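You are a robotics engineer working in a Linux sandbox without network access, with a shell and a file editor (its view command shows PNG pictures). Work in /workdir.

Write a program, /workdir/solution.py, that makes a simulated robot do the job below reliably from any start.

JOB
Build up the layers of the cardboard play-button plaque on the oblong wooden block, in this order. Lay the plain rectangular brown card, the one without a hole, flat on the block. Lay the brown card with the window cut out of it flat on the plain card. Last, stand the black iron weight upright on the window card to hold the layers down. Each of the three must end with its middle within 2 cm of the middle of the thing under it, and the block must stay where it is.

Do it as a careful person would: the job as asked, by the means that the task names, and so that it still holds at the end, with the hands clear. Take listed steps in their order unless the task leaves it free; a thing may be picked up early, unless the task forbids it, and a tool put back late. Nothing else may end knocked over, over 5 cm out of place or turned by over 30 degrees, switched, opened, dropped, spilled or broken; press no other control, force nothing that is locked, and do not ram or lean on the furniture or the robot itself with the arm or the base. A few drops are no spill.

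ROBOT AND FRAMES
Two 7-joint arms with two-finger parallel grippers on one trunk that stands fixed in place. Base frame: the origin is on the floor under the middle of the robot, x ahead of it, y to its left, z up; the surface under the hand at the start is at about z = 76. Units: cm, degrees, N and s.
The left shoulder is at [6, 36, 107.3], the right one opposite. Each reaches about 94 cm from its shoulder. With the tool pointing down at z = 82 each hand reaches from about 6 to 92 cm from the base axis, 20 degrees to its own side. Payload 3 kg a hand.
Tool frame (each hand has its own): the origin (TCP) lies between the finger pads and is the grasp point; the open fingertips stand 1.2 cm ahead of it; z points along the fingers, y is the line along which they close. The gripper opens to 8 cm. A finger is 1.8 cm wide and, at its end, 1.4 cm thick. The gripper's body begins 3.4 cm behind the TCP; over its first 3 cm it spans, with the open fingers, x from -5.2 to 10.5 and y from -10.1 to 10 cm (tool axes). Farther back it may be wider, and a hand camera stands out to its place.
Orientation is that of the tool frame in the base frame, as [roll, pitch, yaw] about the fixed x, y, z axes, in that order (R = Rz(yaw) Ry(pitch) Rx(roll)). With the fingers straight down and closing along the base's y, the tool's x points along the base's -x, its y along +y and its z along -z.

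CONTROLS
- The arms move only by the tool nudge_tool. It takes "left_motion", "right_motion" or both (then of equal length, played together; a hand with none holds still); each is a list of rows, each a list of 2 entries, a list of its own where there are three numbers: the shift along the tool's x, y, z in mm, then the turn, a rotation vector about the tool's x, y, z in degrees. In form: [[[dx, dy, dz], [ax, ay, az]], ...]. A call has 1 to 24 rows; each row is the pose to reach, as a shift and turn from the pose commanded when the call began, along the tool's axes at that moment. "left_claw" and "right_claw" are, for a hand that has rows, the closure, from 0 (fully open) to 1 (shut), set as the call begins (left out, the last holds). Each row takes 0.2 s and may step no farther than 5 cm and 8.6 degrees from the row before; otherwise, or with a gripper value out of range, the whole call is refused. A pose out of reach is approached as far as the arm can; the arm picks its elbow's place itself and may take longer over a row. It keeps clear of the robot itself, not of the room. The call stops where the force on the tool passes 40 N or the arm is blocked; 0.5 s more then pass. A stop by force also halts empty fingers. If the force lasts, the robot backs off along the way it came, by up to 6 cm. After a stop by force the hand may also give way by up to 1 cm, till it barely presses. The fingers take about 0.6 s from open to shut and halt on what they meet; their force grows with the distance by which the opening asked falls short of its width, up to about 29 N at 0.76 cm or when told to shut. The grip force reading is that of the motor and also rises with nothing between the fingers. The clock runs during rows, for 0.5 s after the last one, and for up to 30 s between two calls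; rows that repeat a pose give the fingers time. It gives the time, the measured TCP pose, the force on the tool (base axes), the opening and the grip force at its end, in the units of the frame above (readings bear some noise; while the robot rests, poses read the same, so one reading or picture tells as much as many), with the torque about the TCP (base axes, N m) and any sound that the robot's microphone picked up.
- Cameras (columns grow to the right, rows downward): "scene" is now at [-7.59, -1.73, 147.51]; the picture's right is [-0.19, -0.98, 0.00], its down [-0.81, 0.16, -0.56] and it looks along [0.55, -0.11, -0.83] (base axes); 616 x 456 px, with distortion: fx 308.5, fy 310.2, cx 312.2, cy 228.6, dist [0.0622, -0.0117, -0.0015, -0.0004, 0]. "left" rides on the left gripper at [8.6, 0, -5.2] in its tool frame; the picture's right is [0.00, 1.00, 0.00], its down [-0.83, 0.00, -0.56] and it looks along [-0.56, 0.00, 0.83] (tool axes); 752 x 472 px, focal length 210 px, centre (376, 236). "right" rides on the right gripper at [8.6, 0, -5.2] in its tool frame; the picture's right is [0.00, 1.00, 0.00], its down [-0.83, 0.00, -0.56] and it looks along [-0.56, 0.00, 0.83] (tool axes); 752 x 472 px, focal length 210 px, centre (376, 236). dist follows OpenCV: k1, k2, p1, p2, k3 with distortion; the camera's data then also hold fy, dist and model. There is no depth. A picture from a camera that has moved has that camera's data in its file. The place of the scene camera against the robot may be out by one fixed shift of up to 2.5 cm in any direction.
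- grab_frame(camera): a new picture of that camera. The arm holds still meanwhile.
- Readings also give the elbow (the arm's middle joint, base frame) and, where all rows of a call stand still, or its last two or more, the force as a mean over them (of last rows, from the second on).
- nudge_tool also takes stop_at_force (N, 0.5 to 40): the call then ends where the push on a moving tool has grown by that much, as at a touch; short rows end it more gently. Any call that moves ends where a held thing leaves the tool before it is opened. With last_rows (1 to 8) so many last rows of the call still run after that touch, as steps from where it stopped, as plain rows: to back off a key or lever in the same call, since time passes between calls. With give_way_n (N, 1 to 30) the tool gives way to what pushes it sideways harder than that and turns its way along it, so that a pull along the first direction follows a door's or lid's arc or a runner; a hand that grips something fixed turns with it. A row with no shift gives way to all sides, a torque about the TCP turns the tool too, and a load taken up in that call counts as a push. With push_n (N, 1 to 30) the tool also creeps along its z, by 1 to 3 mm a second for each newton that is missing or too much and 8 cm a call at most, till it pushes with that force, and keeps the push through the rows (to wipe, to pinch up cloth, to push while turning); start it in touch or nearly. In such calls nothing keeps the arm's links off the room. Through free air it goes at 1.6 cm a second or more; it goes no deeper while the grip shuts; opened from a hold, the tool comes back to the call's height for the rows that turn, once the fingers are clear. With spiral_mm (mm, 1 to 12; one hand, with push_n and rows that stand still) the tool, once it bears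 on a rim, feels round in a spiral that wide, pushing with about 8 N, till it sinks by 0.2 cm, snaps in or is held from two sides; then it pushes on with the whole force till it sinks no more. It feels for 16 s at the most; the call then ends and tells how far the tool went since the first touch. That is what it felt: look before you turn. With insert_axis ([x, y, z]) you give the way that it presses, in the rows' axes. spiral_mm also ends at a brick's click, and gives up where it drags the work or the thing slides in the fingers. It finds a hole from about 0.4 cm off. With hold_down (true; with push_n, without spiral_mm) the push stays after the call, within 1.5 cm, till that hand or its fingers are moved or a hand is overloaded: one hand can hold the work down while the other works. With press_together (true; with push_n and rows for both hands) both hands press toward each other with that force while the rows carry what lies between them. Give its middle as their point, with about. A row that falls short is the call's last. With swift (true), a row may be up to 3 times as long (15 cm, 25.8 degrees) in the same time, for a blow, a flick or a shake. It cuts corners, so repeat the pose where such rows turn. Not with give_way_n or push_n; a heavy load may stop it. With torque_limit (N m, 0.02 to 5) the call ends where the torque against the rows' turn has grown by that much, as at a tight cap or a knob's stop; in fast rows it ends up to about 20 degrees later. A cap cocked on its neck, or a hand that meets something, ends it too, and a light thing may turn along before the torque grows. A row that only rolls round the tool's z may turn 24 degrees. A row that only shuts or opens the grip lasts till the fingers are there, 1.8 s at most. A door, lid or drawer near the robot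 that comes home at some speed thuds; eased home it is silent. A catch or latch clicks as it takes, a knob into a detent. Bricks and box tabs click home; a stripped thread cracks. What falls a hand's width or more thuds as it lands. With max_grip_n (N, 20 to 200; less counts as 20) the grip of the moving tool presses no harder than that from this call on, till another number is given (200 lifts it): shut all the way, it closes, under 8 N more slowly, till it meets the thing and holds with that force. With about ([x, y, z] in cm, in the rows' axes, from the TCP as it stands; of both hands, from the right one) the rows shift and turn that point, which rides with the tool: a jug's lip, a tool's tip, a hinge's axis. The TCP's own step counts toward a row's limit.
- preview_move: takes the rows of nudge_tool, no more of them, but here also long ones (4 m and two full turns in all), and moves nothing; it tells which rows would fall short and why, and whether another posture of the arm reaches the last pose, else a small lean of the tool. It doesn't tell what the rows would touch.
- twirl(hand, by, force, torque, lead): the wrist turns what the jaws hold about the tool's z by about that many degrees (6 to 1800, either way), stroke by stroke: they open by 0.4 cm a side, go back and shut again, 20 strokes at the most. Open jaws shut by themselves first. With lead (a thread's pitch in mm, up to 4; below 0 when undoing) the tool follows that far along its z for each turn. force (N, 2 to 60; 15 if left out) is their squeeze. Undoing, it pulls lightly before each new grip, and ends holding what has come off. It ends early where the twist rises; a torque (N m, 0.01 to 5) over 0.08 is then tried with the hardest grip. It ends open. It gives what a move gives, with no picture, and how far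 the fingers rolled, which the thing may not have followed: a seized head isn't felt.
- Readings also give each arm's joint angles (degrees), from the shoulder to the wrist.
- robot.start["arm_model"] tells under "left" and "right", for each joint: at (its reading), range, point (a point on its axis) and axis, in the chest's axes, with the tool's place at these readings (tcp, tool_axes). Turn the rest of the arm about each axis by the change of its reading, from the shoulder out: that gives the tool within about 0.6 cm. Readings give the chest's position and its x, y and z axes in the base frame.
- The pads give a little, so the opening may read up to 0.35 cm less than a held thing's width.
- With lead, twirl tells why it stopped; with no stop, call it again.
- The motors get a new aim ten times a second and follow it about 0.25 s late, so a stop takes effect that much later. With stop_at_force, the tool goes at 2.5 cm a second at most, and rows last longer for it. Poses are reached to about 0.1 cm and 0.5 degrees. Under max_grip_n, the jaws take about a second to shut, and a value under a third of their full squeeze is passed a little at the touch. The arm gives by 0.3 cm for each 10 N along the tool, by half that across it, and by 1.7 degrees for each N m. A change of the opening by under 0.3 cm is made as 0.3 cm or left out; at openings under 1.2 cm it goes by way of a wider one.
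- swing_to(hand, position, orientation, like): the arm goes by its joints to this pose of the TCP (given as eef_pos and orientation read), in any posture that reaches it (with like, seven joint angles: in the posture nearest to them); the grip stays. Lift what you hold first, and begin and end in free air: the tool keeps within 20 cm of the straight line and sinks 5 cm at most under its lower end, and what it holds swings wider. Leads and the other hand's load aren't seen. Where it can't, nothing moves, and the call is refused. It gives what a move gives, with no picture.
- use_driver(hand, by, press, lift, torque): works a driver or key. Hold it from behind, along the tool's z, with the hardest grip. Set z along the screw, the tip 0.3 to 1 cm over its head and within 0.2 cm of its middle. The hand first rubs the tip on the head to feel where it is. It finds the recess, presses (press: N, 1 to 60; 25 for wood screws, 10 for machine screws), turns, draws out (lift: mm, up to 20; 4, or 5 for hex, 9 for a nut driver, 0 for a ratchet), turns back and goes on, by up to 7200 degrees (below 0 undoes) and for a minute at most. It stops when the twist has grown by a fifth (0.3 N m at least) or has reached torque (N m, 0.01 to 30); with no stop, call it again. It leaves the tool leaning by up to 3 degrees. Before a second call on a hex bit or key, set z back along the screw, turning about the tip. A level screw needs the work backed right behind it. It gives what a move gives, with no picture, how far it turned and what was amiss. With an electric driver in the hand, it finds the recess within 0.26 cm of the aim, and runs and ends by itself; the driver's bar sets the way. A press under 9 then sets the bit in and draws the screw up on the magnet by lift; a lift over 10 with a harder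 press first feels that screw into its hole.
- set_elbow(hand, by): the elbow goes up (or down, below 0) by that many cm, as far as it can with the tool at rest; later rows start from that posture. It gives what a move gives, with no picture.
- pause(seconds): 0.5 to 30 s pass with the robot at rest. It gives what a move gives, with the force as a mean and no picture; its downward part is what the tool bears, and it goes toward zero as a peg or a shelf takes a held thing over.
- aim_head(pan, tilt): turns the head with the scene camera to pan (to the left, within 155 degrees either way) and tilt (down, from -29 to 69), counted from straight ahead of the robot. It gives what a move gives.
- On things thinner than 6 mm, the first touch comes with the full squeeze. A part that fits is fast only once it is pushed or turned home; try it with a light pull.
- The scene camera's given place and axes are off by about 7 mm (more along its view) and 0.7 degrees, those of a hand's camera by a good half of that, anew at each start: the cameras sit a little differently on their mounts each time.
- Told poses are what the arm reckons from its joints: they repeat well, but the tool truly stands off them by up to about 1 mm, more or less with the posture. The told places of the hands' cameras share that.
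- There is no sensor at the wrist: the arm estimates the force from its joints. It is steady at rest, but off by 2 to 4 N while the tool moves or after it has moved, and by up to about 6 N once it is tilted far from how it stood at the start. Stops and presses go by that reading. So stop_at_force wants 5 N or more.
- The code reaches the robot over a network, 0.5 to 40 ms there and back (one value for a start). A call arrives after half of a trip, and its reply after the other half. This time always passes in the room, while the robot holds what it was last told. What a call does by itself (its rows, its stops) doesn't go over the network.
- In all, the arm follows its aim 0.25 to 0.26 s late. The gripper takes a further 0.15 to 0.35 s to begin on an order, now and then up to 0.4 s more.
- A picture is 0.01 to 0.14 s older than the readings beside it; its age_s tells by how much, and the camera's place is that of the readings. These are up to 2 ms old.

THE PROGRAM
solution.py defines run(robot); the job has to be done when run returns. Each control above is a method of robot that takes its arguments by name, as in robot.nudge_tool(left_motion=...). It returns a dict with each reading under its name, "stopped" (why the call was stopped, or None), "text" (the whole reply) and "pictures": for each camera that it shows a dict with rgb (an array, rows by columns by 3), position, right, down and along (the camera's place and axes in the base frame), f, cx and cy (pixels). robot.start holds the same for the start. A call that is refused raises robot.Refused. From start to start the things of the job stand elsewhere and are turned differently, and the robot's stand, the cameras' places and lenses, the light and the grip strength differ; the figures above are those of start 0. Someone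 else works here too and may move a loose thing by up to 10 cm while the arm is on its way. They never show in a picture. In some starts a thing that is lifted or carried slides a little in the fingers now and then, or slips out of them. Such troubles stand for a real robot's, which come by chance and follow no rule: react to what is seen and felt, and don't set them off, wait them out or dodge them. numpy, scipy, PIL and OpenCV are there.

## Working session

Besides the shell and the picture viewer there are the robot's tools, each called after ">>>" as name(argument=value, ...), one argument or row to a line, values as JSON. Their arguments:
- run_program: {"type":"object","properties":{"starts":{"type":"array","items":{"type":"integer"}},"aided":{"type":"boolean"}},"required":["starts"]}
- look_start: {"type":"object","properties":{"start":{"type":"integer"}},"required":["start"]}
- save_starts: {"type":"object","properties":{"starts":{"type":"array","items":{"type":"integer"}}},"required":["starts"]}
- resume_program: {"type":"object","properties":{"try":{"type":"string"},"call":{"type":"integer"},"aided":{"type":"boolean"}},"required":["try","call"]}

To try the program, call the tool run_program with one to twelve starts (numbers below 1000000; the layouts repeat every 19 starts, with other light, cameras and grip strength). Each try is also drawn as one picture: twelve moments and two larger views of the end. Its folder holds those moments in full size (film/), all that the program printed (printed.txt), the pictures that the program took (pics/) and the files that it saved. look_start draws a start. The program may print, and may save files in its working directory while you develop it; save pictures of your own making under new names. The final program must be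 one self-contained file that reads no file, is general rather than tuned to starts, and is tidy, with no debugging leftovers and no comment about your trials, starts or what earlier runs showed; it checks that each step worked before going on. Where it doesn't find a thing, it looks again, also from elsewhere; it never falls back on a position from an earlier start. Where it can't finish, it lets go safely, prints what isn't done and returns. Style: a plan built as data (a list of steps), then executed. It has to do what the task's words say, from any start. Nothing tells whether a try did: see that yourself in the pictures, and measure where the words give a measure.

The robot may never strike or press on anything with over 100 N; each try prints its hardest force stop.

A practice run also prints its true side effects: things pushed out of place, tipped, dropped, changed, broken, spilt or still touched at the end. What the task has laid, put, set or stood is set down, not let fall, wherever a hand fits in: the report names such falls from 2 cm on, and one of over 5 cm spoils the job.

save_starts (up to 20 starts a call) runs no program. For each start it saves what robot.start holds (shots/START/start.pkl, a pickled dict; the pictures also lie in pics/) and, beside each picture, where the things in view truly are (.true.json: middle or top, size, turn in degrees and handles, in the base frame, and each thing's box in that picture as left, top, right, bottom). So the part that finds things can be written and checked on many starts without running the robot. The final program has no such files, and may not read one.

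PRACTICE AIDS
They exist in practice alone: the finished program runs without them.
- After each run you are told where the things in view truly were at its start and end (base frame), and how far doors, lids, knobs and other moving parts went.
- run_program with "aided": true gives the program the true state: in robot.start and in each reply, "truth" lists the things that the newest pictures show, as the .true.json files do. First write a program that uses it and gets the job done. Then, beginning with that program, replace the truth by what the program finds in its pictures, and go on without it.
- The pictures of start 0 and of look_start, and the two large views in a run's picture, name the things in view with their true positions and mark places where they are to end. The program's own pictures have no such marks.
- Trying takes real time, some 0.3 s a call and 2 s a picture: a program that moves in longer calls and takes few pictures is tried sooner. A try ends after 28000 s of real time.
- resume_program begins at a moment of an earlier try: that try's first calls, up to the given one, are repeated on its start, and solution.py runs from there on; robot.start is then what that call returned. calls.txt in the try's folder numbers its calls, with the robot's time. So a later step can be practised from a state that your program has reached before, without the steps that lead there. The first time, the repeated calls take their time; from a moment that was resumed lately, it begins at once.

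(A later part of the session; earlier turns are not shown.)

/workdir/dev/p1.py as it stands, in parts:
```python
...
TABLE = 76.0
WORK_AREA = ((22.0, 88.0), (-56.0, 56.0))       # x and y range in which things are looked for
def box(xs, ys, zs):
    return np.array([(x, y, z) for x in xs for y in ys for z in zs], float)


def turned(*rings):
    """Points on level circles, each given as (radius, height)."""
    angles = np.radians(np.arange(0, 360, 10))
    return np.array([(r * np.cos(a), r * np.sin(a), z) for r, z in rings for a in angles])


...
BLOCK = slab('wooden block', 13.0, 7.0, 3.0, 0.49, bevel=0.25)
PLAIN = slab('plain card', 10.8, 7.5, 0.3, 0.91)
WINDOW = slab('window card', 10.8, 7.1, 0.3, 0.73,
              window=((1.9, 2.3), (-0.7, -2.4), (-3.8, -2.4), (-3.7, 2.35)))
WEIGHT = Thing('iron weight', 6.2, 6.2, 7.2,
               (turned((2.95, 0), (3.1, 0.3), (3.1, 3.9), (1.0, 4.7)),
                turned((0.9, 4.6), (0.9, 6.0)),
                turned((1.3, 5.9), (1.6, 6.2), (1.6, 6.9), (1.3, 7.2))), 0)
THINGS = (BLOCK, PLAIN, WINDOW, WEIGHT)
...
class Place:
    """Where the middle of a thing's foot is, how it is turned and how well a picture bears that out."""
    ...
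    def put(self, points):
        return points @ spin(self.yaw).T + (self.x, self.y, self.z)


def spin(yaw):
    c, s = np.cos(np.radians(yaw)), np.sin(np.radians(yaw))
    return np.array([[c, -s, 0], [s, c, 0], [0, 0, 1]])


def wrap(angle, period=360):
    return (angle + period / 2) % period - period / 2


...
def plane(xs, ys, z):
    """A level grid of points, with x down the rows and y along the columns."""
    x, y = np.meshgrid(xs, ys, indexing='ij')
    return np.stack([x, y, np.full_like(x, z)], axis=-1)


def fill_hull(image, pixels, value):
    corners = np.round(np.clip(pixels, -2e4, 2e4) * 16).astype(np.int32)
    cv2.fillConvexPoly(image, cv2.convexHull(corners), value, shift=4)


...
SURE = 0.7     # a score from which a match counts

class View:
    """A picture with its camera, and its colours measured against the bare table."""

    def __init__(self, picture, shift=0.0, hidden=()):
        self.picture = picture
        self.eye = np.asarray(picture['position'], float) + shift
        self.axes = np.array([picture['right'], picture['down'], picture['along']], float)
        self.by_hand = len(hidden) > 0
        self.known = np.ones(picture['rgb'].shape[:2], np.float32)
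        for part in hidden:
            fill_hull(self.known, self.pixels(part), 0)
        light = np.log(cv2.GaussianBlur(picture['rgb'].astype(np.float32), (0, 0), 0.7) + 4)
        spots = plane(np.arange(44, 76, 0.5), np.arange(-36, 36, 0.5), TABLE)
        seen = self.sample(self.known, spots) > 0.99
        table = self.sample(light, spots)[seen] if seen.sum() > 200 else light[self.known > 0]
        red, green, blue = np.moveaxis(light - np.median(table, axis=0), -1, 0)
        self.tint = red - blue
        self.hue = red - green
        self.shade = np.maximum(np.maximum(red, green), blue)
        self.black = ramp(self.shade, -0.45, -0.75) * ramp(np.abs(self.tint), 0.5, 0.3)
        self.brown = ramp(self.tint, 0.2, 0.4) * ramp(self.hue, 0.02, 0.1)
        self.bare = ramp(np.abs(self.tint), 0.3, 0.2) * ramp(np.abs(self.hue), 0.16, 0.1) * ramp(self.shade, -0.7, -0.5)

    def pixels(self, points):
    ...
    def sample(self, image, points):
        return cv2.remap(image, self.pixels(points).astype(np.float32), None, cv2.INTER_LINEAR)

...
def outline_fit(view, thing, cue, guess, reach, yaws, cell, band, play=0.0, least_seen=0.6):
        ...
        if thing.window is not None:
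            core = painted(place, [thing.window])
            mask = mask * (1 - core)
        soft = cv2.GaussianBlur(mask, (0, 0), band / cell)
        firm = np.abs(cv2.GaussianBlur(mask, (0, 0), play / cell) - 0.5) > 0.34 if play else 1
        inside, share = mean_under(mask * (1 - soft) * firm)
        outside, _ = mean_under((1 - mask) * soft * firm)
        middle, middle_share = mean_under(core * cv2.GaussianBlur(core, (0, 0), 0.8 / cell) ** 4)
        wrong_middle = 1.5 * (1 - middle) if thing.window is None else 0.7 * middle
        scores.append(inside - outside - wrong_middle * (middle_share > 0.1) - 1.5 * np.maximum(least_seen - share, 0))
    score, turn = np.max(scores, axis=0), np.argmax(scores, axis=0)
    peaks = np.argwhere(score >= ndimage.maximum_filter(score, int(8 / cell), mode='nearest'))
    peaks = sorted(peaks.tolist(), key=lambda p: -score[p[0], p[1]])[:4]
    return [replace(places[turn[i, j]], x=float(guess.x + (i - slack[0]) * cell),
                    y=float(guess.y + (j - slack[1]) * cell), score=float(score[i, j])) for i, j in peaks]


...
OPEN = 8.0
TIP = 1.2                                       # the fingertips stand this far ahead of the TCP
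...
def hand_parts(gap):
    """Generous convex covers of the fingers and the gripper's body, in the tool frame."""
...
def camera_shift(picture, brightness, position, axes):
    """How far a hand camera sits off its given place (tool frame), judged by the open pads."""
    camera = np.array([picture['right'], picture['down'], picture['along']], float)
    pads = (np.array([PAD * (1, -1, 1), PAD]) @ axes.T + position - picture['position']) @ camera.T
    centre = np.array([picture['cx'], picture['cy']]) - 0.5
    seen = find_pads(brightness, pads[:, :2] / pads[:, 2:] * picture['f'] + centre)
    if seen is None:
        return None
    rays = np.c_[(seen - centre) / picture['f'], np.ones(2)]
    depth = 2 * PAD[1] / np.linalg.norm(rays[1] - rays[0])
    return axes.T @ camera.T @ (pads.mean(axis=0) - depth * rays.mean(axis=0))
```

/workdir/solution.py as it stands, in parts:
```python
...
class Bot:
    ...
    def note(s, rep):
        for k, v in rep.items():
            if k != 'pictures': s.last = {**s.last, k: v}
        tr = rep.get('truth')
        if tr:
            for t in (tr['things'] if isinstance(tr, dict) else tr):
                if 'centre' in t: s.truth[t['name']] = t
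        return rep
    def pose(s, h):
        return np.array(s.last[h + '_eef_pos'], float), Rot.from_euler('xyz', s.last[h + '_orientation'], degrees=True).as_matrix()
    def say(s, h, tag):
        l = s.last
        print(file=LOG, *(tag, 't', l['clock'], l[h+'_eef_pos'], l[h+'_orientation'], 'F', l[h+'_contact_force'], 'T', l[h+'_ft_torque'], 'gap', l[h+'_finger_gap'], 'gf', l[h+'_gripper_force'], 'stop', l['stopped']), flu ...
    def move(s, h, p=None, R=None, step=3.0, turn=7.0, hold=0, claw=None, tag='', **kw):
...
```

```bash
cd /workdir; sed -i 's/else 0.7 \* middle/else 1.0 * middle/; s/if thing.window is None else 1.0 \* middle/if thing.window is None else middle/' dev/p1.py
cat > dev/p2.py <<'E'


# ---------------------------------------------------------------- moving a hand

# The fingers point down, less a lean that takes the wrist back; at yaw 0 they close along the base's y.
Pose = namedtuple('Pose', 'x y z yaw lean', defaults=(0.0, 0.0))


def tool_axes(pose):
    return spin(pose.yaw) @ np.diag([-1.0, 1.0, -1.0]) @ Rotation.from_euler('y', -pose.lean, degrees=True).as_matrix()


def in_base(pose, points):
    return points @ tool_axes(pose).T + pose[:3]


def between(start, end, shift, turn):
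    """Poses from start (left out) to end, at most shift cm and turn degrees apart."""
    change = np.subtract(end, start)
    count = int(max(1, np.ceil(np.linalg.norm(change[:3]) / shift), np.ceil(np.linalg.norm(change[3:]) / turn)))
    return [Pose(*(np.array(start) + change * k / count)) for k in range(1, count + 1)]


class Trouble(Exception):
    """A step didn't go as planned and has to be thought over."""


class Hand:
    """One arm with its gripper and camera."""

    def __init__(self, robot, side):
        self.robot, self.side = robot, side
        self.outward = 1 if side == 'left' else -1
        self.shoulder = np.array(robot.start['arm_model'][side]['point'][0][:2])
        self.parking = Pose(38, 46 * self.outward, 110)
        self.pose = Pose(0, 0, 0)
        self.shift = np.zeros(3)
        self.brightest = robot.start['pictures'][side]['rgb'].max(axis=2)
        self.read(robot.start)

    def read(self, reply):
        self.position = np.array(reply[self.side + '_eef_pos'], float)
        self.axes = Rotation.from_euler('xyz', reply[self.side + '_orientation'], degrees=True).as_matrix()
        self.gap = reply[self.side + '_finger_gap']
        self.squeeze = reply[self.side + '_gripper_force']
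        self.force = np.array(reply[self.side + '_contact_force'], float)
        yaw = np.degrees(np.arctan2(-self.axes[0, 1], self.axes[1, 1]))
        lean = np.degrees(np.arctan2(-self.axes[2, 0], -self.axes[2, 2]))
        self.pose = Pose(*self.position, self.pose.yaw + wrap(yaw - self.pose.yaw), lean)

    def rows(self, poses):
        return [[(10 * self.axes.T @ (pose[:3] - self.position)).tolist(),
                 Rotation.from_matrix(self.axes.T @ tool_axes(pose)).as_rotvec(degrees=True).tolist()]
                for pose in poses]

    def nudge(self, poses, **options):
        reply = self.robot.nudge_tool(**{self.side + '_motion': self.rows(poses)}, **options)
        self.read(reply)
        return reply['stopped']

    def move(self, goal, pace=3.5, **options):
        """Goes straight to the goal by pace cm a row; tells why it was stopped, if it was."""
        poses = between(self.pose, goal, pace, 7.5)
        for first in range(0, len(poses), 20):
            stopped = self.nudge(poses[first:first + 20], **options)
            if stopped:
                return stopped
        return None

    def go(self, goal, pace=3.5):
        """Moves through free air and makes sure that it got there."""
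        stopped = self.move(goal, pace)
        if stopped or np.linalg.norm(self.position - goal[:3]) > 1.0:
            raise Trouble(f'the {self.side} hand was held up ({stopped or "out of reach"})')

    def rise(self, height):
        if self.pose.z < height - 0.3:
            self.move(self.pose._replace(z=height))

    def feel_down(self, goal, early):
        """Sinks toward the goal till it touches. A stop above the height early is tried once more."""
        for _ in range(2):
            touched = self.move(goal, pace=0.2, stop_at_force=6)
            if not touched or self.pose.z < early:
                break
        return touched

    def set_gap(self, gap, force=200):
        claw = {self.side + '_claw': float(np.clip(1 - gap / OPEN, 0, 1))}
        still = [[[0, 0, 0], [0, 0, 0]]] * 6
        self.read(self.robot.nudge_tool(**{self.side + '_motion': still}, **claw, max_grip_n=force))

    def reaches(self, poses):
        """Whether the arm can follow these poses from where it is."""
        steps = [step for start, end in zip([self.pose] + poses, poses) for step in between(start, end, 200, 80)]
        try:
            reply = self.robot.preview_move(**{self.side + '_motion': self.rows(steps)})
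        except self.robot.Refused:
            return False
        return 'fall short' not in reply['text']

    def look(self, hidden=()):
        """A view from the hand's camera, whose place is set right by the finger pads in it."""
        reply = self.robot.grab_frame(camera=self.side)
        self.read(reply)
        picture = reply['pictures'][self.side]
        if self.gap > OPEN - 0.08:
            self.brightest = np.maximum(self.brightest, picture['rgb'].max(axis=2))
            shift = camera_shift(picture, self.brightest, self.position, self.axes)
            if shift is not None:
                self.shift = shift
        own = [part @ self.axes.T + self.position for part in hand_parts(self.gap)]
        return View(picture, self.axes @ self.shift, own + list(hidden))


# ---------------------------------------------------------------- room on the table

def sheet(xs, ys, z, step=0.8):
    """Points that cover a rectangle given by its x and y range."""
    along = [np.linspace(low, high, int(np.ceil((high - low) / step)) + 1) for low, high in (xs, ys)]
    return box(*along, (z,))


# The undersides of the open fingers, the gripper's body with the camera, and the wrist (tool frame).
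FINGERS = np.vstack([sheet((-0.9, 0.9), (4.0, outer), z, 0.5) * (1, side, 1)
                     for side in (-1, 1) for outer, z in ((5.4, TIP), (6.6, -1.6))])
BODY = np.vstack([sheet((-5.2, 5.2), (-10.1, 10.1), -3.4), sheet((5.2, 10.5), (-4.0, 4.0), -3.4)])
WRIST = turned((7.0, -24.0), (3.5, -24.0))


class Table:
    """A map of the table top: where it is bare, and where something stands that is no part of the job."""

    CELL = 0.25
    XS, YS = (np.arange(low - 12, high + 12, 0.25) for low, high in WORK_AREA)

    def __init__(self, views, places):
        grid = plane(self.XS, self.YS, TABLE)
        bare, other = (np.zeros(grid.shape[:2], int) for _ in range(2))
        for view in views:
            known = view.known.copy()
            for thing, place in places.items():
                for part in thing.parts:
                    fill_hull(known, view.pixels(place.put(part * 1.15)), 0)
            seen, clear = view.sample(known, grid) > 0.99, view.sample(view.bare, grid) > 0.5
            bare += seen & clear
            other += seen & ~clear
        speck = np.ones((7, 7), bool)
        self.clutter = ndimage.binary_opening((other > 0) & (bare == 0), speck)
        self.near_clutter = ndimage.distance_transform_edt(~self.clutter) * self.CELL < 1.5
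        doubtful = (bare == 0) & ((other > 0) | (self.heights(places, 2.5) == 0))
        self.room = ndimage.distance_transform_edt(~ndimage.binary_opening(doubtful, speck[:3, :3])) * self.CELL

    def heights(self, places, margin):
        """How high the job's things stand over each cell, each grown sideways by a margin."""
        grid = plane(self.XS, self.YS, 0.0)
        heights = np.zeros(grid.shape[:2])
        for thing, place in places.items():
            local = (grid - (place.x, place.y, 0)) @ spin(place.yaw)
            for part in thing.parts:
                if thing.period:
                    over = (np.abs(local[..., :2]) < np.array([thing.length, thing.width]) / 2 + margin).all(axis=-1)
                else:
                    over = np.hypot(local[..., 0], local[..., 1]) < part[:, 0].max() + margin
                heights = np.maximum(heights, over * (place.z + part[:, 2].max()))
        return heights

    def at(self, image, points):
        rows = np.clip(np.round((points[..., 0] - self.XS[0]) / self.CELL).astype(int), 0, len(self.XS) - 1)
        columns = np.clip(np.round((points[..., 1] - self.YS[0]) / self.CELL).astype(int), 0, len(self.YS) - 1)
        return image[rows, columns]

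    def clash(self, heights, pose):
        """How deep the open hand would be in one of the job's things."""
        fingers, body = in_base(pose, FINGERS), in_base(pose, BODY)
        return max(0.0, (self.at(heights, fingers) - fingers[:, 2]).max() - 0.05,
                   (self.at(heights, body) - body[:, 2]).max() + 0.15)

    def crowding(self, pose):
        """A cost for having the hand over other things, whose heights aren't known."""
        fingers_over = self.at(self.clutter, in_base(pose, FINGERS)).mean() * (pose.z < TABLE + 4.5)
        return (30 * fingers_over + 8 * self.at(self.near_clutter, in_base(pose, BODY)).mean()
                + 5 * self.at(self.near_clutter, in_base(pose, WRIST)).mean())

    def route(self, heights, load, start, end):
        """A low way from start to end for a hand and its load (tool frame), as a list of poses.

        It keeps to the bare table where it can, and is lifted only over what lies in the way.
        """
        low = TABLE + 1.0 + start.z - in_base(start, load)[:, 2].min()
        hand = np.vstack([FINGERS[::3], BODY[::3]])
        points = np.vstack([load, hand]) @ tool_axes(start._replace(yaw=0)).T
        carried = np.arange(len(points)) < len(load)

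        def leg(a, b):
            poses = np.array([a] + between(a, b, 1.0, 6.0))
            cos, sin = (f(np.radians(poses[:, 3:4])) for f in (np.cos, np.sin))
            swept = np.stack([poses[:, :1] + cos * points[:, 0] - sin * points[:, 1],
                              poses[:, 1:2] + sin * points[:, 0] + cos * points[:, 1]], axis=-1)
            clutter = self.at(self.clutter, swept)
            tops = np.maximum(self.at(heights, swept), clutter * carried * (TABLE + 3.6))
            poses[:, 2] = np.maximum((tops + 0.7 - points[:, 2]).max(axis=1), low)
            crowded = self.at(self.near_clutter, swept)
            cost = 1 + 0.6 * (poses[:, 2] - low) + 3 * np.maximum(poses[:, 2] - low - 3.6, 0)
            return poses, (cost + 30 * crowded[:, carried].mean(axis=1) + 3 * crowded.mean(axis=1)).sum()

        middle = (np.array(start[:2]) + end[:2]) / 2
        corners = [Pose(*middle, 0, (start.yaw + end.yaw) / 2, end.lean)]
        corners += [Pose(*(middle + (dx, dy)), 0, end.yaw, end.lean)
                    for dx in np.arange(-20, 10.1, 2.5) for dy in np.arange(-25, 25.1, 2.5)]
        ways = [(leg(start._replace(z=0), c), leg(c, end._replace(z=0))) for c in corners]
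        first, second = min(ways, key=lambda way: way[0][1] + way[1][1])
        track = np.vstack([first[0], second[0][1:]])
        track[0, 2], track[-1, 2] = max(track[0, 2], start.z + 1.0), max(track[-1, 2], end.z + 0.7)
        levels = ndimage.grey_closing(np.maximum(track[:-1, 2], track[1:, 2]), 9, mode='nearest')
        poses = []
        for k, level in enumerate(levels):
            if not poses or abs(level - poses[-1].z) > 0.05:
                if poses:
                    poses.append(Pose(*track[k])._replace(z=poses[-1].z))
                poses.append(Pose(*track[k])._replace(z=level))
            elif k == len(first[0]) - 1:
                poses.append(Pose(*track[k])._replace(z=level))
        return poses + [end._replace(z=levels[-1])]
E
cat > dev/p3.py <<'E'


# ---------------------------------------------------------------- the job

CENTRED = 1.2           # a layer farther than this from the middle of the one under it is laid anew
TRAVEL = TABLE + 13     # at this height the fingers pass over all the job's things on the table
KNOB = 6.0              # height over the weight's foot at which its knob is gripped
KNOB_WIDTH = 3.2

# A way to take a thing: its yaw, the shift of the grip along it, the hand's lean, and the yaw at the goal.
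Grip = namedtuple('Grip', 'hand yaw shift lean end_yaw')


def grip_pose(thing, place, yaw, grip):
    """The pose of the hand that holds the thing at a place, at about the given yaw."""
    if thing is WEIGHT:
        return Pose(place.x, place.y, place.z + KNOB, yaw, grip.lean)
    yaw += wrap(place.yaw - yaw, 180)
    x, y, _ = spin(yaw)[:, 0] * grip.shift + (place.x, place.y, 0)
    return Pose(x, y, place.z + TIP, yaw, grip.lean)


def on_top(base, place):
    return replace(place, z=place.z + base.height)


class Job:
    def __init__(self, robot):
        self.robot = robot
        self.hands = [Hand(robot, 'left'), Hand(robot, 'right')]
        self.places = {}
        self.table = None
        self.held = None

    # -- looking

    def others(self, *things):
        return {thing: place for thing, place in self.places.items() if thing not in things}

    def stacked(self, thing):
        return thing in self.places and self.places[thing].z > TABLE + 1.5

    def park(self, hand):
        if np.linalg.norm(hand.position - hand.parking[:3]) > 2:
            hand.rise(TRAVEL + 3)
            hand.go(hand.parking, pace=4.5)

    def survey(self):
        """Finds the things that lie on the table, from one pair of viewpoints after another."""
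        wanted = [t for t in THINGS if not self.stacked(t) and not (t is BLOCK and self.stacked(PLAIN))]
        for thing in wanted:
            self.places.pop(thing, None)
        for x, y, pan in ((44, 22, 0), (36, 16, -15), (50, 18, 15), (40, 38, 0)):
            views = []
            for hand in self.hands:
                hand.rise(TRAVEL + 3)
            for hand in sorted(self.hands, key=lambda h: h.position[2]):
                hand.go(Pose(x, y * hand.outward, 109), pace=4.5)
            views = [hand.look() for hand in self.hands]
            self.robot.aim_head(pan=pan, tilt=52)
            scene = View(self.robot.grab_frame(camera='scene')['pictures']['scene'])
            for thing in wanted:
                place = None if thing in self.places else agree(views + [scene], thing)
                if place and all(place.apart(p) > 3 for t, p in self.places.items() if thing is BLOCK or t is BLOCK):
                    self.places[thing] = place
            self.table = Table(views, self.places)
            if len(self.places) == len(THINGS):
                return
        raise Trouble('not found: ' + ', '.join(t.name for t in THINGS if t not in self.places))

    def sight(self, view, thing, radius, spread=None):
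        """The thing's place in a view, near where it was last seen, or None."""
        place = find_near(view, thing, self.places[thing], radius, spread, self.stacked(thing))
        return place if place.score > SURE else None

    def hover(self, hand, pose):
        """Brings one hand over a spot, with the other out of the way."""
        for other in self.hands:
            if other is not hand:
                self.park(other)
        hand.rise(TRAVEL)
        hand.go(pose._replace(z=max(pose.z, TRAVEL)))

    def inspect_block(self):
        """Measures the block's place from close by."""
        place = self.places[BLOCK]
        hand = min(self.hands, key=lambda h: np.linalg.norm(h.shoulder - place.xy))
        self.hover(hand, Pose(place.x - 2, place.y, TRAVEL + 3))
        place = self.sight(hand.look(), BLOCK, 11)
        if place is None:
            raise Trouble('the block is not where it was seen')
        self.places[BLOCK] = place

    # -- choosing a grip

    def grips(self, thing, goal):
        """All ways to take the thing to the goal, as (how deep the hand would clash, cost, grip)."""
        place = self.places[thing]
        heights = self.table.heights(self.others(thing), 0.3)
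        if thing is WEIGHT:
            ways = [(yaw, 0, lean, end) for yaw in range(-90, 91, 30) for lean in (0, 20) for end in {yaw, 0}]
        else:
            turns = [[a for a in wrap(p.yaw, 180) + np.array([0, -180, 180]) if abs(a) < 215] for p in (place, goal)]
            ways = [(yaw, shift, 0, end) for yaw in turns[0] for end in turns[1] for shift in (0, -1.5, 1.5, -3, 3)]
        options = []
        for way in ways:
            grip = Grip(None, *way)
            poses = grip_pose(thing, place, grip.yaw, grip), grip_pose(thing, goal, grip.end_yaw, grip)
            clash = max(self.table.clash(heights, pose) for pose in poses)
            cost = (sum(self.table.crowding(pose) for pose in poses) + 0.5 * abs(grip.shift) + grip.lean / 40
                    + (abs(grip.yaw) + abs(grip.end_yaw) + abs(grip.yaw - grip.end_yaw)) / 60)
            for hand in self.hands:
                stretch = [np.linalg.norm(in_base(pose, np.array([0, 0, -20.0]))[:2] - hand.shoulder) for pose in poses]
                strain = sum(s / 30 + (max(0, s - 72) / 3.5) ** 2 for s in stretch)
                options.append((clash, cost + strain, grip._replace(hand=hand)))
        return sorted(options, key=lambda option: option[1])

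    def choose_grip(self, thing, goal):
        """The easiest grip that is clear of the other things and within reach, or None."""
        clear = [grip for clash, _, grip in self.grips(thing, goal) if clash == 0]
        for grip in clear[:24]:
            take = grip_pose(thing, self.places[thing], grip.yaw, grip)
            leave = grip_pose(thing, goal, grip.end_yaw, grip)
            above = [pose._replace(z=max(TRAVEL, pose.z + 7)) for pose in (take, leave)]
            if grip.hand.reaches([above[0], take, leave, above[1]]):
                return grip
        return None

    def free_spots(self, thing):
        """Places on the bare table with room for the thing and a hand, the handiest first."""
        place, block = self.places[thing], self.places[BLOCK]
        spots = plane(np.arange(36, 72, 2.0), np.arange(-44, 44, 2.0), TABLE).reshape(-1, 3)
        room = self.table.at(self.table.room, spots)
        apart = np.min([np.linalg.norm(spots[:, :2] - p.xy, axis=1) for p in self.others(thing).values()], axis=0)
        moved = np.linalg.norm(spots[:, :2] - place.xy, axis=1)
        cost = moved + 0.5 * np.linalg.norm(spots[:, :2] - block.xy, axis=1) + 4 * np.maximum(10 - room, 0)
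        cost += 6 * np.maximum(17 - apart, 0) + 2 * np.maximum(42 - spots[:, 0], 0)
        usable = np.flatnonzero((room > thing.length / 2 + 2) & (apart > 14) & (moved > 4))
        chosen = []
        for k in usable[np.argsort(cost[usable])]:
            spot = Place(spots[k, 0], spots[k, 1], TABLE, block.yaw)
            if len(chosen) < 4 and all(spot.apart(other) > 6 for other in chosen):
                chosen.append(spot)
        return chosen

    def in_the_way(self, thing, goal):
        """The loose things that stand where the hand would best take or leave the thing, tallest first."""
        grip = self.grips(thing, goal)[0][2]
        poses = grip_pose(thing, self.places[thing], grip.yaw, grip), grip_pose(thing, goal, grip.end_yaw, grip)
        loose = [t for t in (WEIGHT, WINDOW, PLAIN) if t is not thing and not self.stacked(t)]
        return [t for t in loose
                if any(self.table.clash(self.table.heights({t: self.places[t]}, 0.3), pose) for pose in poses)]

    # -- handling

    def holds(self, hand, thing):
        width = KNOB_WIDTH if thing is WEIGHT else thing.width
        return hand.squeeze > 5 and -0.42 < hand.gap - width < 0.2

    def close_in(self, thing, grip):
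        """Lowers the open hand round the thing, looking again on the way. False if the thing was moved."""
        hand, planned = grip.hand, self.places[thing]
        self.hover(hand, grip_pose(thing, planned, grip.yaw, grip)._replace(z=planned.z + thing.height + 9))
        view = hand.look()
        for other in self.others(thing, BLOCK):
            if not self.stacked(other):
                self.places[other] = self.sight(view, other, 2, 10) or self.places[other]
        for lift in ((2.8, 0.0) if thing is WEIGHT else (4.0, 0.9, 0.0)):
            for _ in range(3):
                place = self.sight(view, thing, 2.5, 10)
                if place is None or place.apart(planned) > 2:
                    return self.find_again(hand, thing)
                self.places[thing] = place
                target = grip_pose(thing, place, grip.yaw, grip)
                miss = tool_axes(target).T @ np.r_[hand.position[:2] - target[:2], 0]
                if lift > 0 or (abs(miss[1]) < (0.4 if thing is WEIGHT else 0.1) and abs(miss[0]) < 0.4):
                    break
                hand.move(target._replace(z=hand.pose.z))
                view = hand.look()
            if lift > 0:
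                stopped = hand.move(target._replace(z=target.z + lift), pace=2.0, stop_at_force=10)
            elif thing is WEIGHT:
                stopped = hand.move(target, pace=0.5, stop_at_force=10)
            else:
                sink = 0.1 if self.stacked(thing) else 0.6
                hand.feel_down(target._replace(z=target.z - sink), early=target.z + 0.2)
                stopped = hand.pose.z > target.z + 0.7
            if stopped:
                raise Trouble(f'the hand met something on its way down to the {thing.name}')
            view = hand.look()
        place = self.sight(view, thing, 1.5, 0)
        return True if place and place.apart(self.places[thing]) < 1 else self.find_again(hand, thing)

    def find_again(self, hand, thing):
        """Looks from higher up for a thing that isn't where it was."""
        hand.rise(TRAVEL + 5)
        place = self.sight(hand.look(), thing, 13)
        if place is None:
            raise Trouble(f'the {thing.name} is not where it was seen')
        print(f'the {thing.name} has been moved')
        self.places[thing] = place
        return False

    def carry(self, thing, goal, grip):
        """Takes the thing up, carries it low and sets it down at the goal. False if it was moved first."""
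        hand = grip.hand
        if not self.close_in(thing, grip):
            return False
        if thing is WEIGHT:
            hand.set_gap(0)
        else:
            hand.set_gap(thing.width - 0.6, force=20)
        if not self.holds(hand, thing):
            raise Trouble(f'the fingers did not close on the {thing.name}')
        self.held = hand, thing
        start, origin = hand.pose, self.places.pop(thing)
        end = grip_pose(thing, goal, grip.end_yaw, grip)
        end = end._replace(z=start.z + goal.z - origin.z)
        footprint = sheet(*((-size / 2, size / 2) for size in (thing.length, thing.width)), 0, 1.0)
        load = (origin.put(footprint) - start[:3]) @ tool_axes(start)
        for pose in self.table.route(self.table.heights(self.places, 1.2), load, start, end):
            stopped = hand.move(pose, pace=2.5)
            if not self.holds(hand, thing):
                self.held = None
                raise Trouble(f'the {thing.name} slipped out of the fingers')
            if stopped:
                raise Trouble(f'the hand was stopped while it carried the {thing.name}')
        hand.look()
        touched = hand.feel_down(end._replace(z=end.z - 0.5), early=end.z + 0.25)
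        if not touched and self.holds(hand, thing):
            raise Trouble(f'nothing is there to set the {thing.name} on')
        self.held = None
        hand.set_gap(OPEN)
        hand.rise(goal.z + thing.height + 9)
        self.places[thing] = replace(goal, yaw=origin.yaw + end.yaw - start.yaw)
        place = self.sight(hand.look(), thing, 4, 20)
        if place is None:
            del self.places[thing]
            raise Trouble(f'the {thing.name} is not seen where it was set down')
        self.places[thing] = place
        return True

    def set_aside(self, thing):
        """Moves a thing to a free spot on the table."""
        print(f'setting the {thing.name} aside')
        for spot in self.free_spots(thing):
            grip = self.choose_grip(thing, spot)
            if grip:
                return self.carry(thing, spot, grip)
        raise Trouble(f'no way to take the {thing.name}')

    # -- the steps of the plan

    def lies_on(self, thing, base):
        return (self.stacked(thing) and base in self.places
                and self.places[thing].apart(self.places[base]) < CENTRED)

    def stack(self, thing, base):
        """Works toward having the thing centred on its base."""
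        goal = on_top(base, self.places[base])
        grip = self.choose_grip(thing, goal)
        if grip:
            self.carry(thing, goal, grip)
        else:
            self.set_aside((self.in_the_way(thing, goal) + [thing])[0])

    def let_go(self):
        """Sets down whatever is held and opens the hands."""
        if self.held:
            hand, thing = self.held
            hand.feel_down(hand.pose._replace(z=TABLE + (KNOB if thing is WEIGHT else TIP) - 0.5), early=0)
            self.held = None
        for hand in self.hands:
            if hand.gap < OPEN - 0.2:
                hand.set_gap(OPEN)
            hand.rise(TRAVEL + 3)


Step = namedtuple('Step', 'words thing base')

PLAN = [
    Step('lay the plain card on the block', PLAIN, BLOCK),
    Step('lay the window card on the plain card', WINDOW, PLAIN),
    Step('stand the weight on the window card', WEIGHT, WINDOW),
]
MOST_ROUNDS = 16


def run(robot):
    job = Job(robot)
    lost = True
    for _ in range(MOST_ROUNDS):
        try:
            if lost:
                job.let_go()
                job.survey()
                if not job.stacked(PLAIN):
                    job.inspect_block()
                lost = False
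            step = next((s for s in PLAN if not job.lies_on(s.thing, s.base)), None)
            if step is None:
                break
            print('step:', step.words)
            job.stack(step.thing, step.base)
        except (Trouble, robot.Refused) as trouble:
            print('trouble:', trouble)
            lost = True
    job.let_go()
    for hand in job.hands:
        job.park(hand)
    undone = [s.words for s in PLAN if not job.lies_on(s.thing, s.base)]
    print('not done: ' + '; '.join(undone) if undone else 'done: all three layers are in place')
E
cat > dev/hook.py <<'E'


# ---- development only: log every call
import json as _json, builtins as _bi
_LOG = open('log.txt', 'w'); _RAW = open('raw.jsonl', 'w')
_N = {'wooden plinth': 'B', 'cardboard blank': 'P', 'window card': 'W', 'iron weight': 'G'}
def print(*a):
    _bi.print('>>', *a, file=_LOG, flush=True); _bi.print(*a)
class _Spy:
    def __init__(s, r): s.r = r; s.start = r.start; s.Refused = r.Refused; s.n = 0; s.tr = {}
    def __getattr__(s, name):
        def call(**kw):
            s.n += 1
            rep = getattr(s.r, name)(**kw)
            h = kw.get('camera') or ('left' if 'left_motion' in kw else 'right')
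            tr = {_N[t['name']]: t['centre'] + [t['yaw'], t['tilt']] for t in rep.get('truth') or [] if t['name'] in _N and 'centre' in t}
            new = {k: v for k, v in tr.items() if s.tr.get(k) != v}; s.tr.update(tr)
            _bi.print(_json.dumps({'n': s.n, 'name': name, 'h': h, 'tr': s.tr, 'fresh': list(tr), **{k: v for k, v in rep.items() if k not in ('pictures', 'truth', 'text')}}, default=str), file=_RAW, flush=True)
            if name == 'preview_move':
                if 'fall short' in rep['text']: _bi.print(s.n, 'preview', rep['text'][:110], file=_LOG, flush=True)
            elif h != 'scene' and h + '_eef_pos' in rep:
                o = rep[h + '_orientation']
                _bi.print(s.n, name[:4], h[0], 't%.0f' % rep['clock'], *rep[h + '_eef_pos'], 'yaw%.1f' % wrap(o[2] - 180), 'Fz', rep[h + '_contact_force'][2], 'gap', rep[h + '_finger_gap'], rep[h + '_gripper_force'],
                          (rep['stopped'] or '')[-75:] if 'as much as' not in (rep['stopped'] or '') else 'TOUCH', *[l for l in rep['text'].split('\n') if 'sound' in l or 'heard' in l], new or '', file=_LOG, flush=True)
            return rep
        return call
_run, _near, _agree = run, find_near, agree
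def _fmt(p): return p and '%.2f %.2f %.1f yaw %.1f s %.2f' % (p.x, p.y, p.z, p.yaw, p.score)
def find_near(view, thing, *a, **k):
    p = _near(view, thing, *a, **k); _bi.print('      see', thing.name, _fmt(p), file=_LOG, flush=True); return p
def agree(views, thing):
    p = _agree(views, thing); _bi.print('      agree', thing.name, _fmt(p), file=_LOG, flush=True); return p
def run(robot):
    _run(_Spy(robot))
E
cat > dev/build.sh <<'E'
cd /workdir; if [ "$1" = final ]; then cat dev/p1.py dev/p2.py dev/p3.py > solution.py; else cat dev/p1.py dev/p2.py dev/p3.py dev/hook.py $2 > solution.py; fi; python3 -m py_compile solution.py
E
sh dev/build.sh
```

```text
(no output)
```

>>> run_program(
  starts=[0],
  aided=true,
)

```text
start 0: the program crashed; ended at 2 s after 3 calls; force stops 0; side effects: none; picture: runs/006_start0/film.png
truly, at the start (base frame, cm): cardboard blank middle [44.0, -6.6, 76.1], turned -90.0 degrees; wooden plinth top [64.0, -5.0, 78.9], turned 0.0 degrees; window card middle [54.0, 20.0, 76.1], turned -90.0 degrees; top cardboard blank top [44.0, -6.6, 76.3], turned -90.0 degrees; iron weight middle [59.5, -24.6, 79.6], turned -158.0 degrees; press-out ring middle [68.8, 11.0, 77.5], turned -90.0 degrees; press screw middle [75.0, -37.5, 100.0], turned to 0.0 degrees (shut 0.0, open 1800.0); wooden plinth middle [64.0, -5.0, 77.5], turned 0.0 degrees; press yoke middle [76.5, -37.5, 87.0], slid to 0.0 (shut 0.0, open 6.0); press platen middle [76.5, -37.5, 84.4], slid to -0.0 (shut 0.0, open 1.4); board clip middle [76.5, 51.4, 77.6], turned to -0.0 degrees (shut 0.0, open 28.0); clipboard middle [86.0, 41.5, 76.8], turned 44.0 degrees; glue jar lid middle [87.5, -3.5, 81.7], turned -80.0 degrees; glue jar middle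 [87.5, -3.5, 79.0], turned -80.0 degrees
truly, at the end (base frame, cm): cardboard blank middle [44.0, -6.6, 76.1], turned -90.0 degrees; wooden plinth top [64.0, -5.0, 78.9], turned 0.0 degrees; window card middle [54.0, 20.0, 76.1], turned -90.0 degrees; top cardboard blank top [44.0, -6.6, 76.3], turned -90.0 degrees; iron weight middle [59.5, -24.6, 79.6], turned -158.0 degrees; press screw middle [75.0, -37.5, 100.0], turned to 0.0 degrees (shut 0.0, open 1800.0); wooden plinth middle [64.0, -5.0, 77.5], turned 0.0 degrees; press-out ring middle [68.8, 11.0, 77.5], turned -90.0 degrees; press yoke middle [76.5, -37.5, 87.0], slid to 0.0 (shut 0.0, open 6.0); press platen middle [76.5, -37.5, 84.4], slid to -0.0 (shut 0.0, open 1.4)
truly, parts that move: press screw turns from 0 (shut) to 1800 (open) degrees: 0 at the start, 0 to 0 on the way, 0 at the end; press yoke slides from 0 (shut) to 60 (open) mm: 0 at the start, 0 to 0 on the way, 0 at the end; press platen slides from 0 (shut) to 14 (open) mm: -0 at the start, -0 to -0 on the way, -0 at the end; board clip turns from 0 (shut) to 28 (open) degrees: -0 at the start, -0 to -0 on the way, -0 at the end
Traceback (most recent call last):
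  File "solution.py", line 889, in run
    _run(_Spy(robot))
    ~~~~^^^^^^^^^^^^^
  File "solution.py", line 839, in run
    job.survey()
    ~~~~~~~~~~^^
  File "solution.py", line 602, in survey
    views = [hand.look() for hand in self.hands]
             ~~~~~~~~~^^
  File "solution.py", line 424, in look
    self.read(reply)
    ~~~~~~~~~^^^^^^^
  File "solution.py", line 361, in read
    self.position = np.array(reply[self.side + '_eef_pos'], float)
                             ~~~~~^^^^^^^^^^^^^^^^^^^^^^^^
KeyError: 'left_eef_pos'
```

```bash
cd /workdir; python3 - <<'E'
s=open('dev/p2.py').read()
s=s.replace("""        self.brightest = robot.start['pictures'][side]['rgb'].max(axis=2)
        self.read(robot.start)
""","""        self.read(robot.start)
        picture = robot.start['pictures'][side]
        self.brightest = picture['rgb'].max(axis=2)
        self.mount_place = self.axes.T @ (picture['position'] - self.position)
        self.mount_axes = camera_axes(picture) @ self.axes
""")
s=s.replace("""        reply = self.robot.grab_frame(camera=self.side)
        self.read(reply)
        picture = reply['pictures'][self.side]
""","""        picture = self.robot.grab_frame(camera=self.side)['pictures'][self.side]
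        self.axes = Rotation.from_matrix(camera_axes(picture).T @ self.mount_axes).as_matrix()
        self.position = picture['position'] - self.axes @ self.mount_place
""")
open('dev/p2.py','w').write(s)
s=open('dev/p1.py').read()
s=s.replace("""        self.axes = np.array([picture['right'], picture['down'], picture['along']], float)""","""        self.axes = camera_axes(picture)""")
s=s.replace("""    camera = np.array([picture['right'], picture['down'], picture['along']], float)""","""    camera = camera_axes(picture)""")
s=s.replace("""class View:""","""def camera_axes(picture):
    return np.array([picture['right'], picture['down'], picture['along']], float)


class View:""")
open('dev/p1.py','w').write(s)
E
sh dev/build.sh
```

```text
(no output)
```

>>> run_program(
  starts=[0],
  aided=true,
)

```text
start 0: the program ran to its end; ended at 173 s after 183 calls; force stops 0; side effects: none; picture: runs/007_start0/film.png
truly, at the start (base frame, cm): cardboard blank middle [44.0, -6.6, 76.1], turned -90.0 degrees; wooden plinth top [64.0, -5.0, 78.9], turned 0.0 degrees; window card middle [54.0, 20.0, 76.1], turned -90.0 degrees; top cardboard blank top [44.0, -6.6, 76.3], turned -90.0 degrees; iron weight middle [59.5, -24.6, 79.6], turned -158.0 degrees; press-out ring middle [68.8, 11.0, 77.5], turned -90.0 degrees; press screw middle [75.0, -37.5, 100.0], turned to 0.0 degrees (shut 0.0, open 1800.0); wooden plinth middle [64.0, -5.0, 77.5], turned 0.0 degrees; press yoke middle [76.5, -37.5, 87.0], slid to 0.0 (shut 0.0, open 6.0); press platen middle [76.5, -37.5, 84.4], slid to -0.0 (shut 0.0, open 1.4); board clip middle [76.5, 51.4, 77.6], turned to -0.0 degrees (shut 0.0, open 28.0); clipboard middle [86.0, 41.5, 76.8], turned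 44.0 degrees; glue jar lid middle [87.5, -3.5, 81.7], turned -80.0 degrees; glue jar middle [87.5, -3.5, 79.0], turned -80.0 degrees
truly, at the end (base frame, cm): cardboard blank middle [64.0, -5.1, 79.1], turned -89.0 degrees; wooden plinth top [64.0, -5.0, 78.9], turned 0.0 degrees; window card middle [64.3, -4.9, 79.4], turned -88.0 degrees; top cardboard blank top [64.0, -5.1, 79.3], turned -89.0 degrees; iron weight middle [59.5, -24.6, 79.6], turned -158.0 degrees; press screw middle [75.0, -37.5, 100.0], turned to 0.0 degrees (shut 0.0, open 1800.0)
truly, parts that move: press screw turns from 0 (shut) to 1800 (open) degrees: 0 at the start, 0 to 0 on the way, 0 at the end; press yoke slides from 0 (shut) to 60 (open) mm: 0 at the start, 0 to 0 on the way, 0 at the end; press platen slides from 0 (shut) to 14 (open) mm: -0 at the start, -0 to -0 on the way, -0 at the end; board clip turns from 0 (shut) to 28 (open) degrees: -0 at the start, -0 to -0 on the way, -0 at the end; glue gun trigger turns from 0 (shut) to 16 (open) degrees: -0 at the start, -0 to -0 on the way, -0 at the end; hot-melt stick slides from 0 (shut) to 64 (open) mm: 0 at the start, 0 to 0 on the way, 0 at the end; glue gun switch slides from 0 (shut) to 7 (open) mm: 0 at the start, 0 to 0 on the way, 0 at the end
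step: lay the plain card on the block
step: lay the window card on the plain card
the window card has been moved
step: lay the window card on the plain card
step: stand the weight on the window card
the iron weight has been moved
step: stand the weight on the window card
the iron weight has been moved
step: stand the weight on the window card
the iron weight has been moved
step: stand the weight on the window card
the iron weight has been moved
step: stand the weight on the window card
the iron weight has been moved
step: stand the weight on the window card
the iron weight has been moved
step: stand the weight on the window card
the iron weight has been moved
step: stand the weight on the window card
the iron weight has been moved
step: stand the weight on the window card
the iron weight has been moved
step: stand the weight on the window card
the iron weight has been moved
step: stand the weight on the window card
the iron weight has been moved
step: stand the weight on the window card
the iron weight has been moved
step: stand the weight on the window card
the iron weight has been moved
not done: stand the weight on the window card
```

```bash
cd /workdir; head -128 runs/007_start0/log.txt | cut -c1-170 | sed 's/^      /  /' | awk 'NR<58 || NR>98'
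```

```text
1 nudg l t1 43.97 22.02 108.96 yaw-0.1 Fz -0.5 gap 7.99 0.1  {'P': [44.0, -6.6, 76.1, -90.0, 0], 'W': [54.0, 20.0, 76.1, -90.0, 0], 'G': [59.5, -24.6, 79.6, -158.0, 0], '
2 nudg r t2 44.06 -21.97 108.97 yaw0.0 Fz 0.6 gap 7.99 0.1  
5 aim_ r t3 44.01 -21.99 109.01 yaw0.0 Fz -0.9 gap 7.99 0.0  
  agree wooden block 64.44 -4.95 76.0 yaw 0.8 s 0.98
  agree plain card 44.20 -6.75 76.0 yaw 0.0 s 0.99
  agree window card 54.21 19.91 76.0 yaw 0.0 s 0.97
  agree iron weight 59.96 -24.84 76.0 yaw 0.0 s 0.94
7 nudg l t9 37.85 45.96 110.13 yaw-0.1 Fz 0.8 gap 7.99 0.0  
8 nudg r t12 62.47 -4.93 92.07 yaw0.0 Fz -0.3 gap 7.99 0.0  
  see wooden block 64.07 -5.09 76.0 yaw 0.8 s 0.99
>> step: lay the plain card on the block
11 nudg r t14 44.24 -6.66 88.92 yaw0.0 Fz 0.2 gap 7.99 0.0  
  see window card 53.91 19.71 76.0 yaw 0.0 s 0.96
  see iron weight 59.77 -24.44 76.0 yaw 0.0 s 0.47
  see plain card 44.10 -6.64 76.0 yaw 0.0 s 0.99
13 nudg r t18 44.09 -6.65 81.24 yaw0.0 Fz 0.2 gap 7.99 0.2  
  see plain card 44.10 -6.59 76.0 yaw 0.0 s 0.98
15 nudg r t20 44.1 -6.65 78.12 yaw0.0 Fz 2.4 gap 7.99 0.0  
  see plain card 44.10 -6.64 76.0 yaw 0.0 s 0.98
17 nudg r t23 44.08 -6.6 77.22 yaw0.0 Fz 1.9 gap 7.99 0.0 TOUCH 
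  see plain card 44.10 -6.59 76.0 yaw 0.0 s 0.98
19 nudg r t25 44.08 -6.6 77.22 yaw0.1 Fz 1.6 gap 7.37 17.4  
20 nudg r t26 44.06 -6.6 78.15 yaw0.0 Fz -1.1 gap 7.37 16.9  {'P': [44.0, -6.6, 77.1, -90.0, 0]}
21 nudg r t27 46.65 -5.86 78.33 yaw0.6 Fz 0.3 gap 7.37 17.3  {'P': [46.6, -5.8, 77.2, -90.0, 0]}
22 nudg r t28 50.41 -5.63 78.19 yaw1.2 Fz -0.8 gap 7.37 16.7  {'P': [50.3, -5.6, 77.1, -89.0, 0]}
23 nudg r t28 50.47 -5.69 80.96 yaw0.6 Fz -1.6 gap 7.37 17.0  {'P': [50.4, -5.7, 79.9, -89.0, 0]}
24 nudg r t30 64.05 -5.14 80.91 yaw0.7 Fz -0.4 gap 7.37 17.2  {'P': [64.0, -5.1, 79.8, -89.0, 0]}
26 nudg r t32 64.12 -5.07 80.21 yaw0.7 Fz 1.7 gap 7.37 17.0 TOUCH {'P': [64.0, -5.1, 79.1, -89.0, 0]}
27 nudg r t34 64.12 -5.07 80.21 yaw0.7 Fz 1.6 gap 7.99 0.1  
28 nudg r t35 64.04 -5.16 88.3 yaw0.7 Fz 0.6 gap 7.99 0.1  
  see plain card 64.32 -4.89 79.0 yaw 1.4 s 0.79
>> step: lay the window card on the plain card
30 preview left hand would fall short: row 3, 4 (row 3: the arm would meet the other arm; short by 13.9 cm and 1.0 degree
31 preview left hand would fall short: row 3, 4 (row 3: the arm would meet the other arm; short by 12.5 cm and 0.0 degree
33 nudg r t36 64.06 -5.03 89.12 yaw0.7 Fz -0.8 gap 7.99 0.0  
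34 nudg r t39 53.98 19.55 88.94 yaw0.4 Fz 0.0 gap 7.99 0.1  
  see iron weight 60.68 -24.84 76.0 yaw 0.0 s -0.58
  see window card 54.16 19.91 76.0 yaw 0.0 s 1.00
36 nudg r t44 54.04 19.99 81.14 yaw-0.1 Fz 1.1 gap 7.99 0.0  {'W': [63.0, 22.5, 76.1, -88.0, 0]}
  see window card 56.41 22.21 76.0 yaw 2.5 s -0.99
38 nudg r t45 54.06 20.01 94.08 yaw-0.2 Fz -0.6 gap 7.99 0.0  
  see window card 63.16 22.43 76.0 yaw 2.2 s 0.99
>> the window card has been moved
>> step: lay the window card on the plain card
40 preview left hand would fall short: row 1, 2, 3, 4 (row 1: the arm would meet the other arm; short by 20.7 cm and 1.0 
41 preview left hand would fall short: row 1, 2, 3, 4 (row 1: the arm would meet the other arm; short by 20.0 cm and 1.0 
42 preview left hand would fall short: row 1, 2, 3, 4 (row 1: the arm would meet the other arm; short by 19.4 cm and 1.0 
43 preview left hand would fall short: row 1, 2, 3, 4 (row 1: the arm would meet the other arm; short by 21.3 cm and 1.0 
44 preview left hand would fall short: row 1, 2, 3, 4 (row 1: the arm would meet the other arm; short by 21.8 cm and 1.0 
46 nudg r t47 60.23 22.37 89.06 yaw2.3 Fz 0.0 gap 7.99 0.1  
  see iron weight 54.89 -29.91 76.0 yaw 0.0 s -0.90
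  see window card 63.10 22.43 76.0 yaw 2.2 s 1.00
48 nudg r t51 60.07 22.35 81.27 yaw2.3 Fz 1.2 gap 7.99 0.0  
  see window card 63.10 22.53 76.0 yaw 2.2 s 1.00
50 nudg r t53 60.13 22.41 78.15 yaw2.3 Fz -0.1 gap 7.99 0.1  
  see window card 63.10 22.58 76.0 yaw 3.0 s 0.99
52 nudg r t55 60.12 22.42 77.23 yaw2.7 Fz 1.2 gap 7.99 0.0 TOUCH 
>> the iron weight has been moved
>> step: stand the weight on the window card
94 nudg r t95 59.43 -24.51 92.18 yaw0.4 Fz 0.4 gap 7.99 0.2  
  see iron weight 59.48 -24.52 76.0 yaw 0.0 s 0.92
96 nudg r t98 59.52 -24.53 84.81 yaw-0.1 Fz 1.8 gap 7.99 0.0  
  see iron weight 59.58 -24.52 76.0 yaw 0.0 s 0.82
98 nudg r t100 59.61 -24.51 82.02 yaw-0.1 Fz 1.4 gap 7.99 0.0  
  see iron weight 59.58 -24.62 76.0 yaw 0.0 s 0.62
100 nudg r t102 59.62 -24.5 93.96 yaw-0.1 Fz -0.1 gap 7.99 0.0  
  see iron weight 59.52 -24.62 76.0 yaw 0.0 s 0.93
>> the iron weight has been moved
>> step: stand the weight on the window card
103 nudg r t103 59.6 -24.66 92.23 yaw-0.1 Fz 1.5 gap 7.99 0.1  
  see iron weight 59.39 -24.50 76.0 yaw 0.0 s 0.92
105 nudg r t106 59.43 -24.53 84.86 yaw-0.1 Fz 1.9 gap 7.99 0.1  
  see iron weight 59.54 -24.50 76.0 yaw 0.0 s 0.81
107 nudg r t108 59.48 -24.44 82.01 yaw0.4 Fz 0.4 gap 7.99 0.0  
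  see iron weight 59.59 -24.65 76.0 yaw 0.0 s 0.67
109 nudg r t109 59.51 -24.4 94.02 yaw0.4 Fz -0.8 gap 7.99 0.1  
  see iron weight 59.54 -24.73 76.0 yaw 0.0 s 0.93
>> the iron weight has been moved
>> step: stand the weight on the window card
112 nudg r t110 59.53 -24.78 92.21 yaw-0.1 Fz 1.2 gap 7.99 0.1  
  see iron weight 59.60 -24.73 76.0 yaw 0.0 s 0.92
114 nudg r t114 59.57 -24.67 84.79 yaw-0.1 Fz 1.2 gap 7.99 0.1  
  see iron weight 59.60 -24.68 76.0 yaw 0.0 s 0.83
116 nudg r t116 59.65 -24.67 82.04 yaw-0.1 Fz 2.5 gap 7.99 0.0  
  see iron weight 59.60 -24.63 76.0 yaw 0.0 s 0.63
118 nudg r t117 59.56 -24.81 94.03 yaw0.0 Fz -0.6 gap 7.99 0.1  
  see iron weight 59.54 -24.75 76.0 yaw 0.0 s 0.93
```

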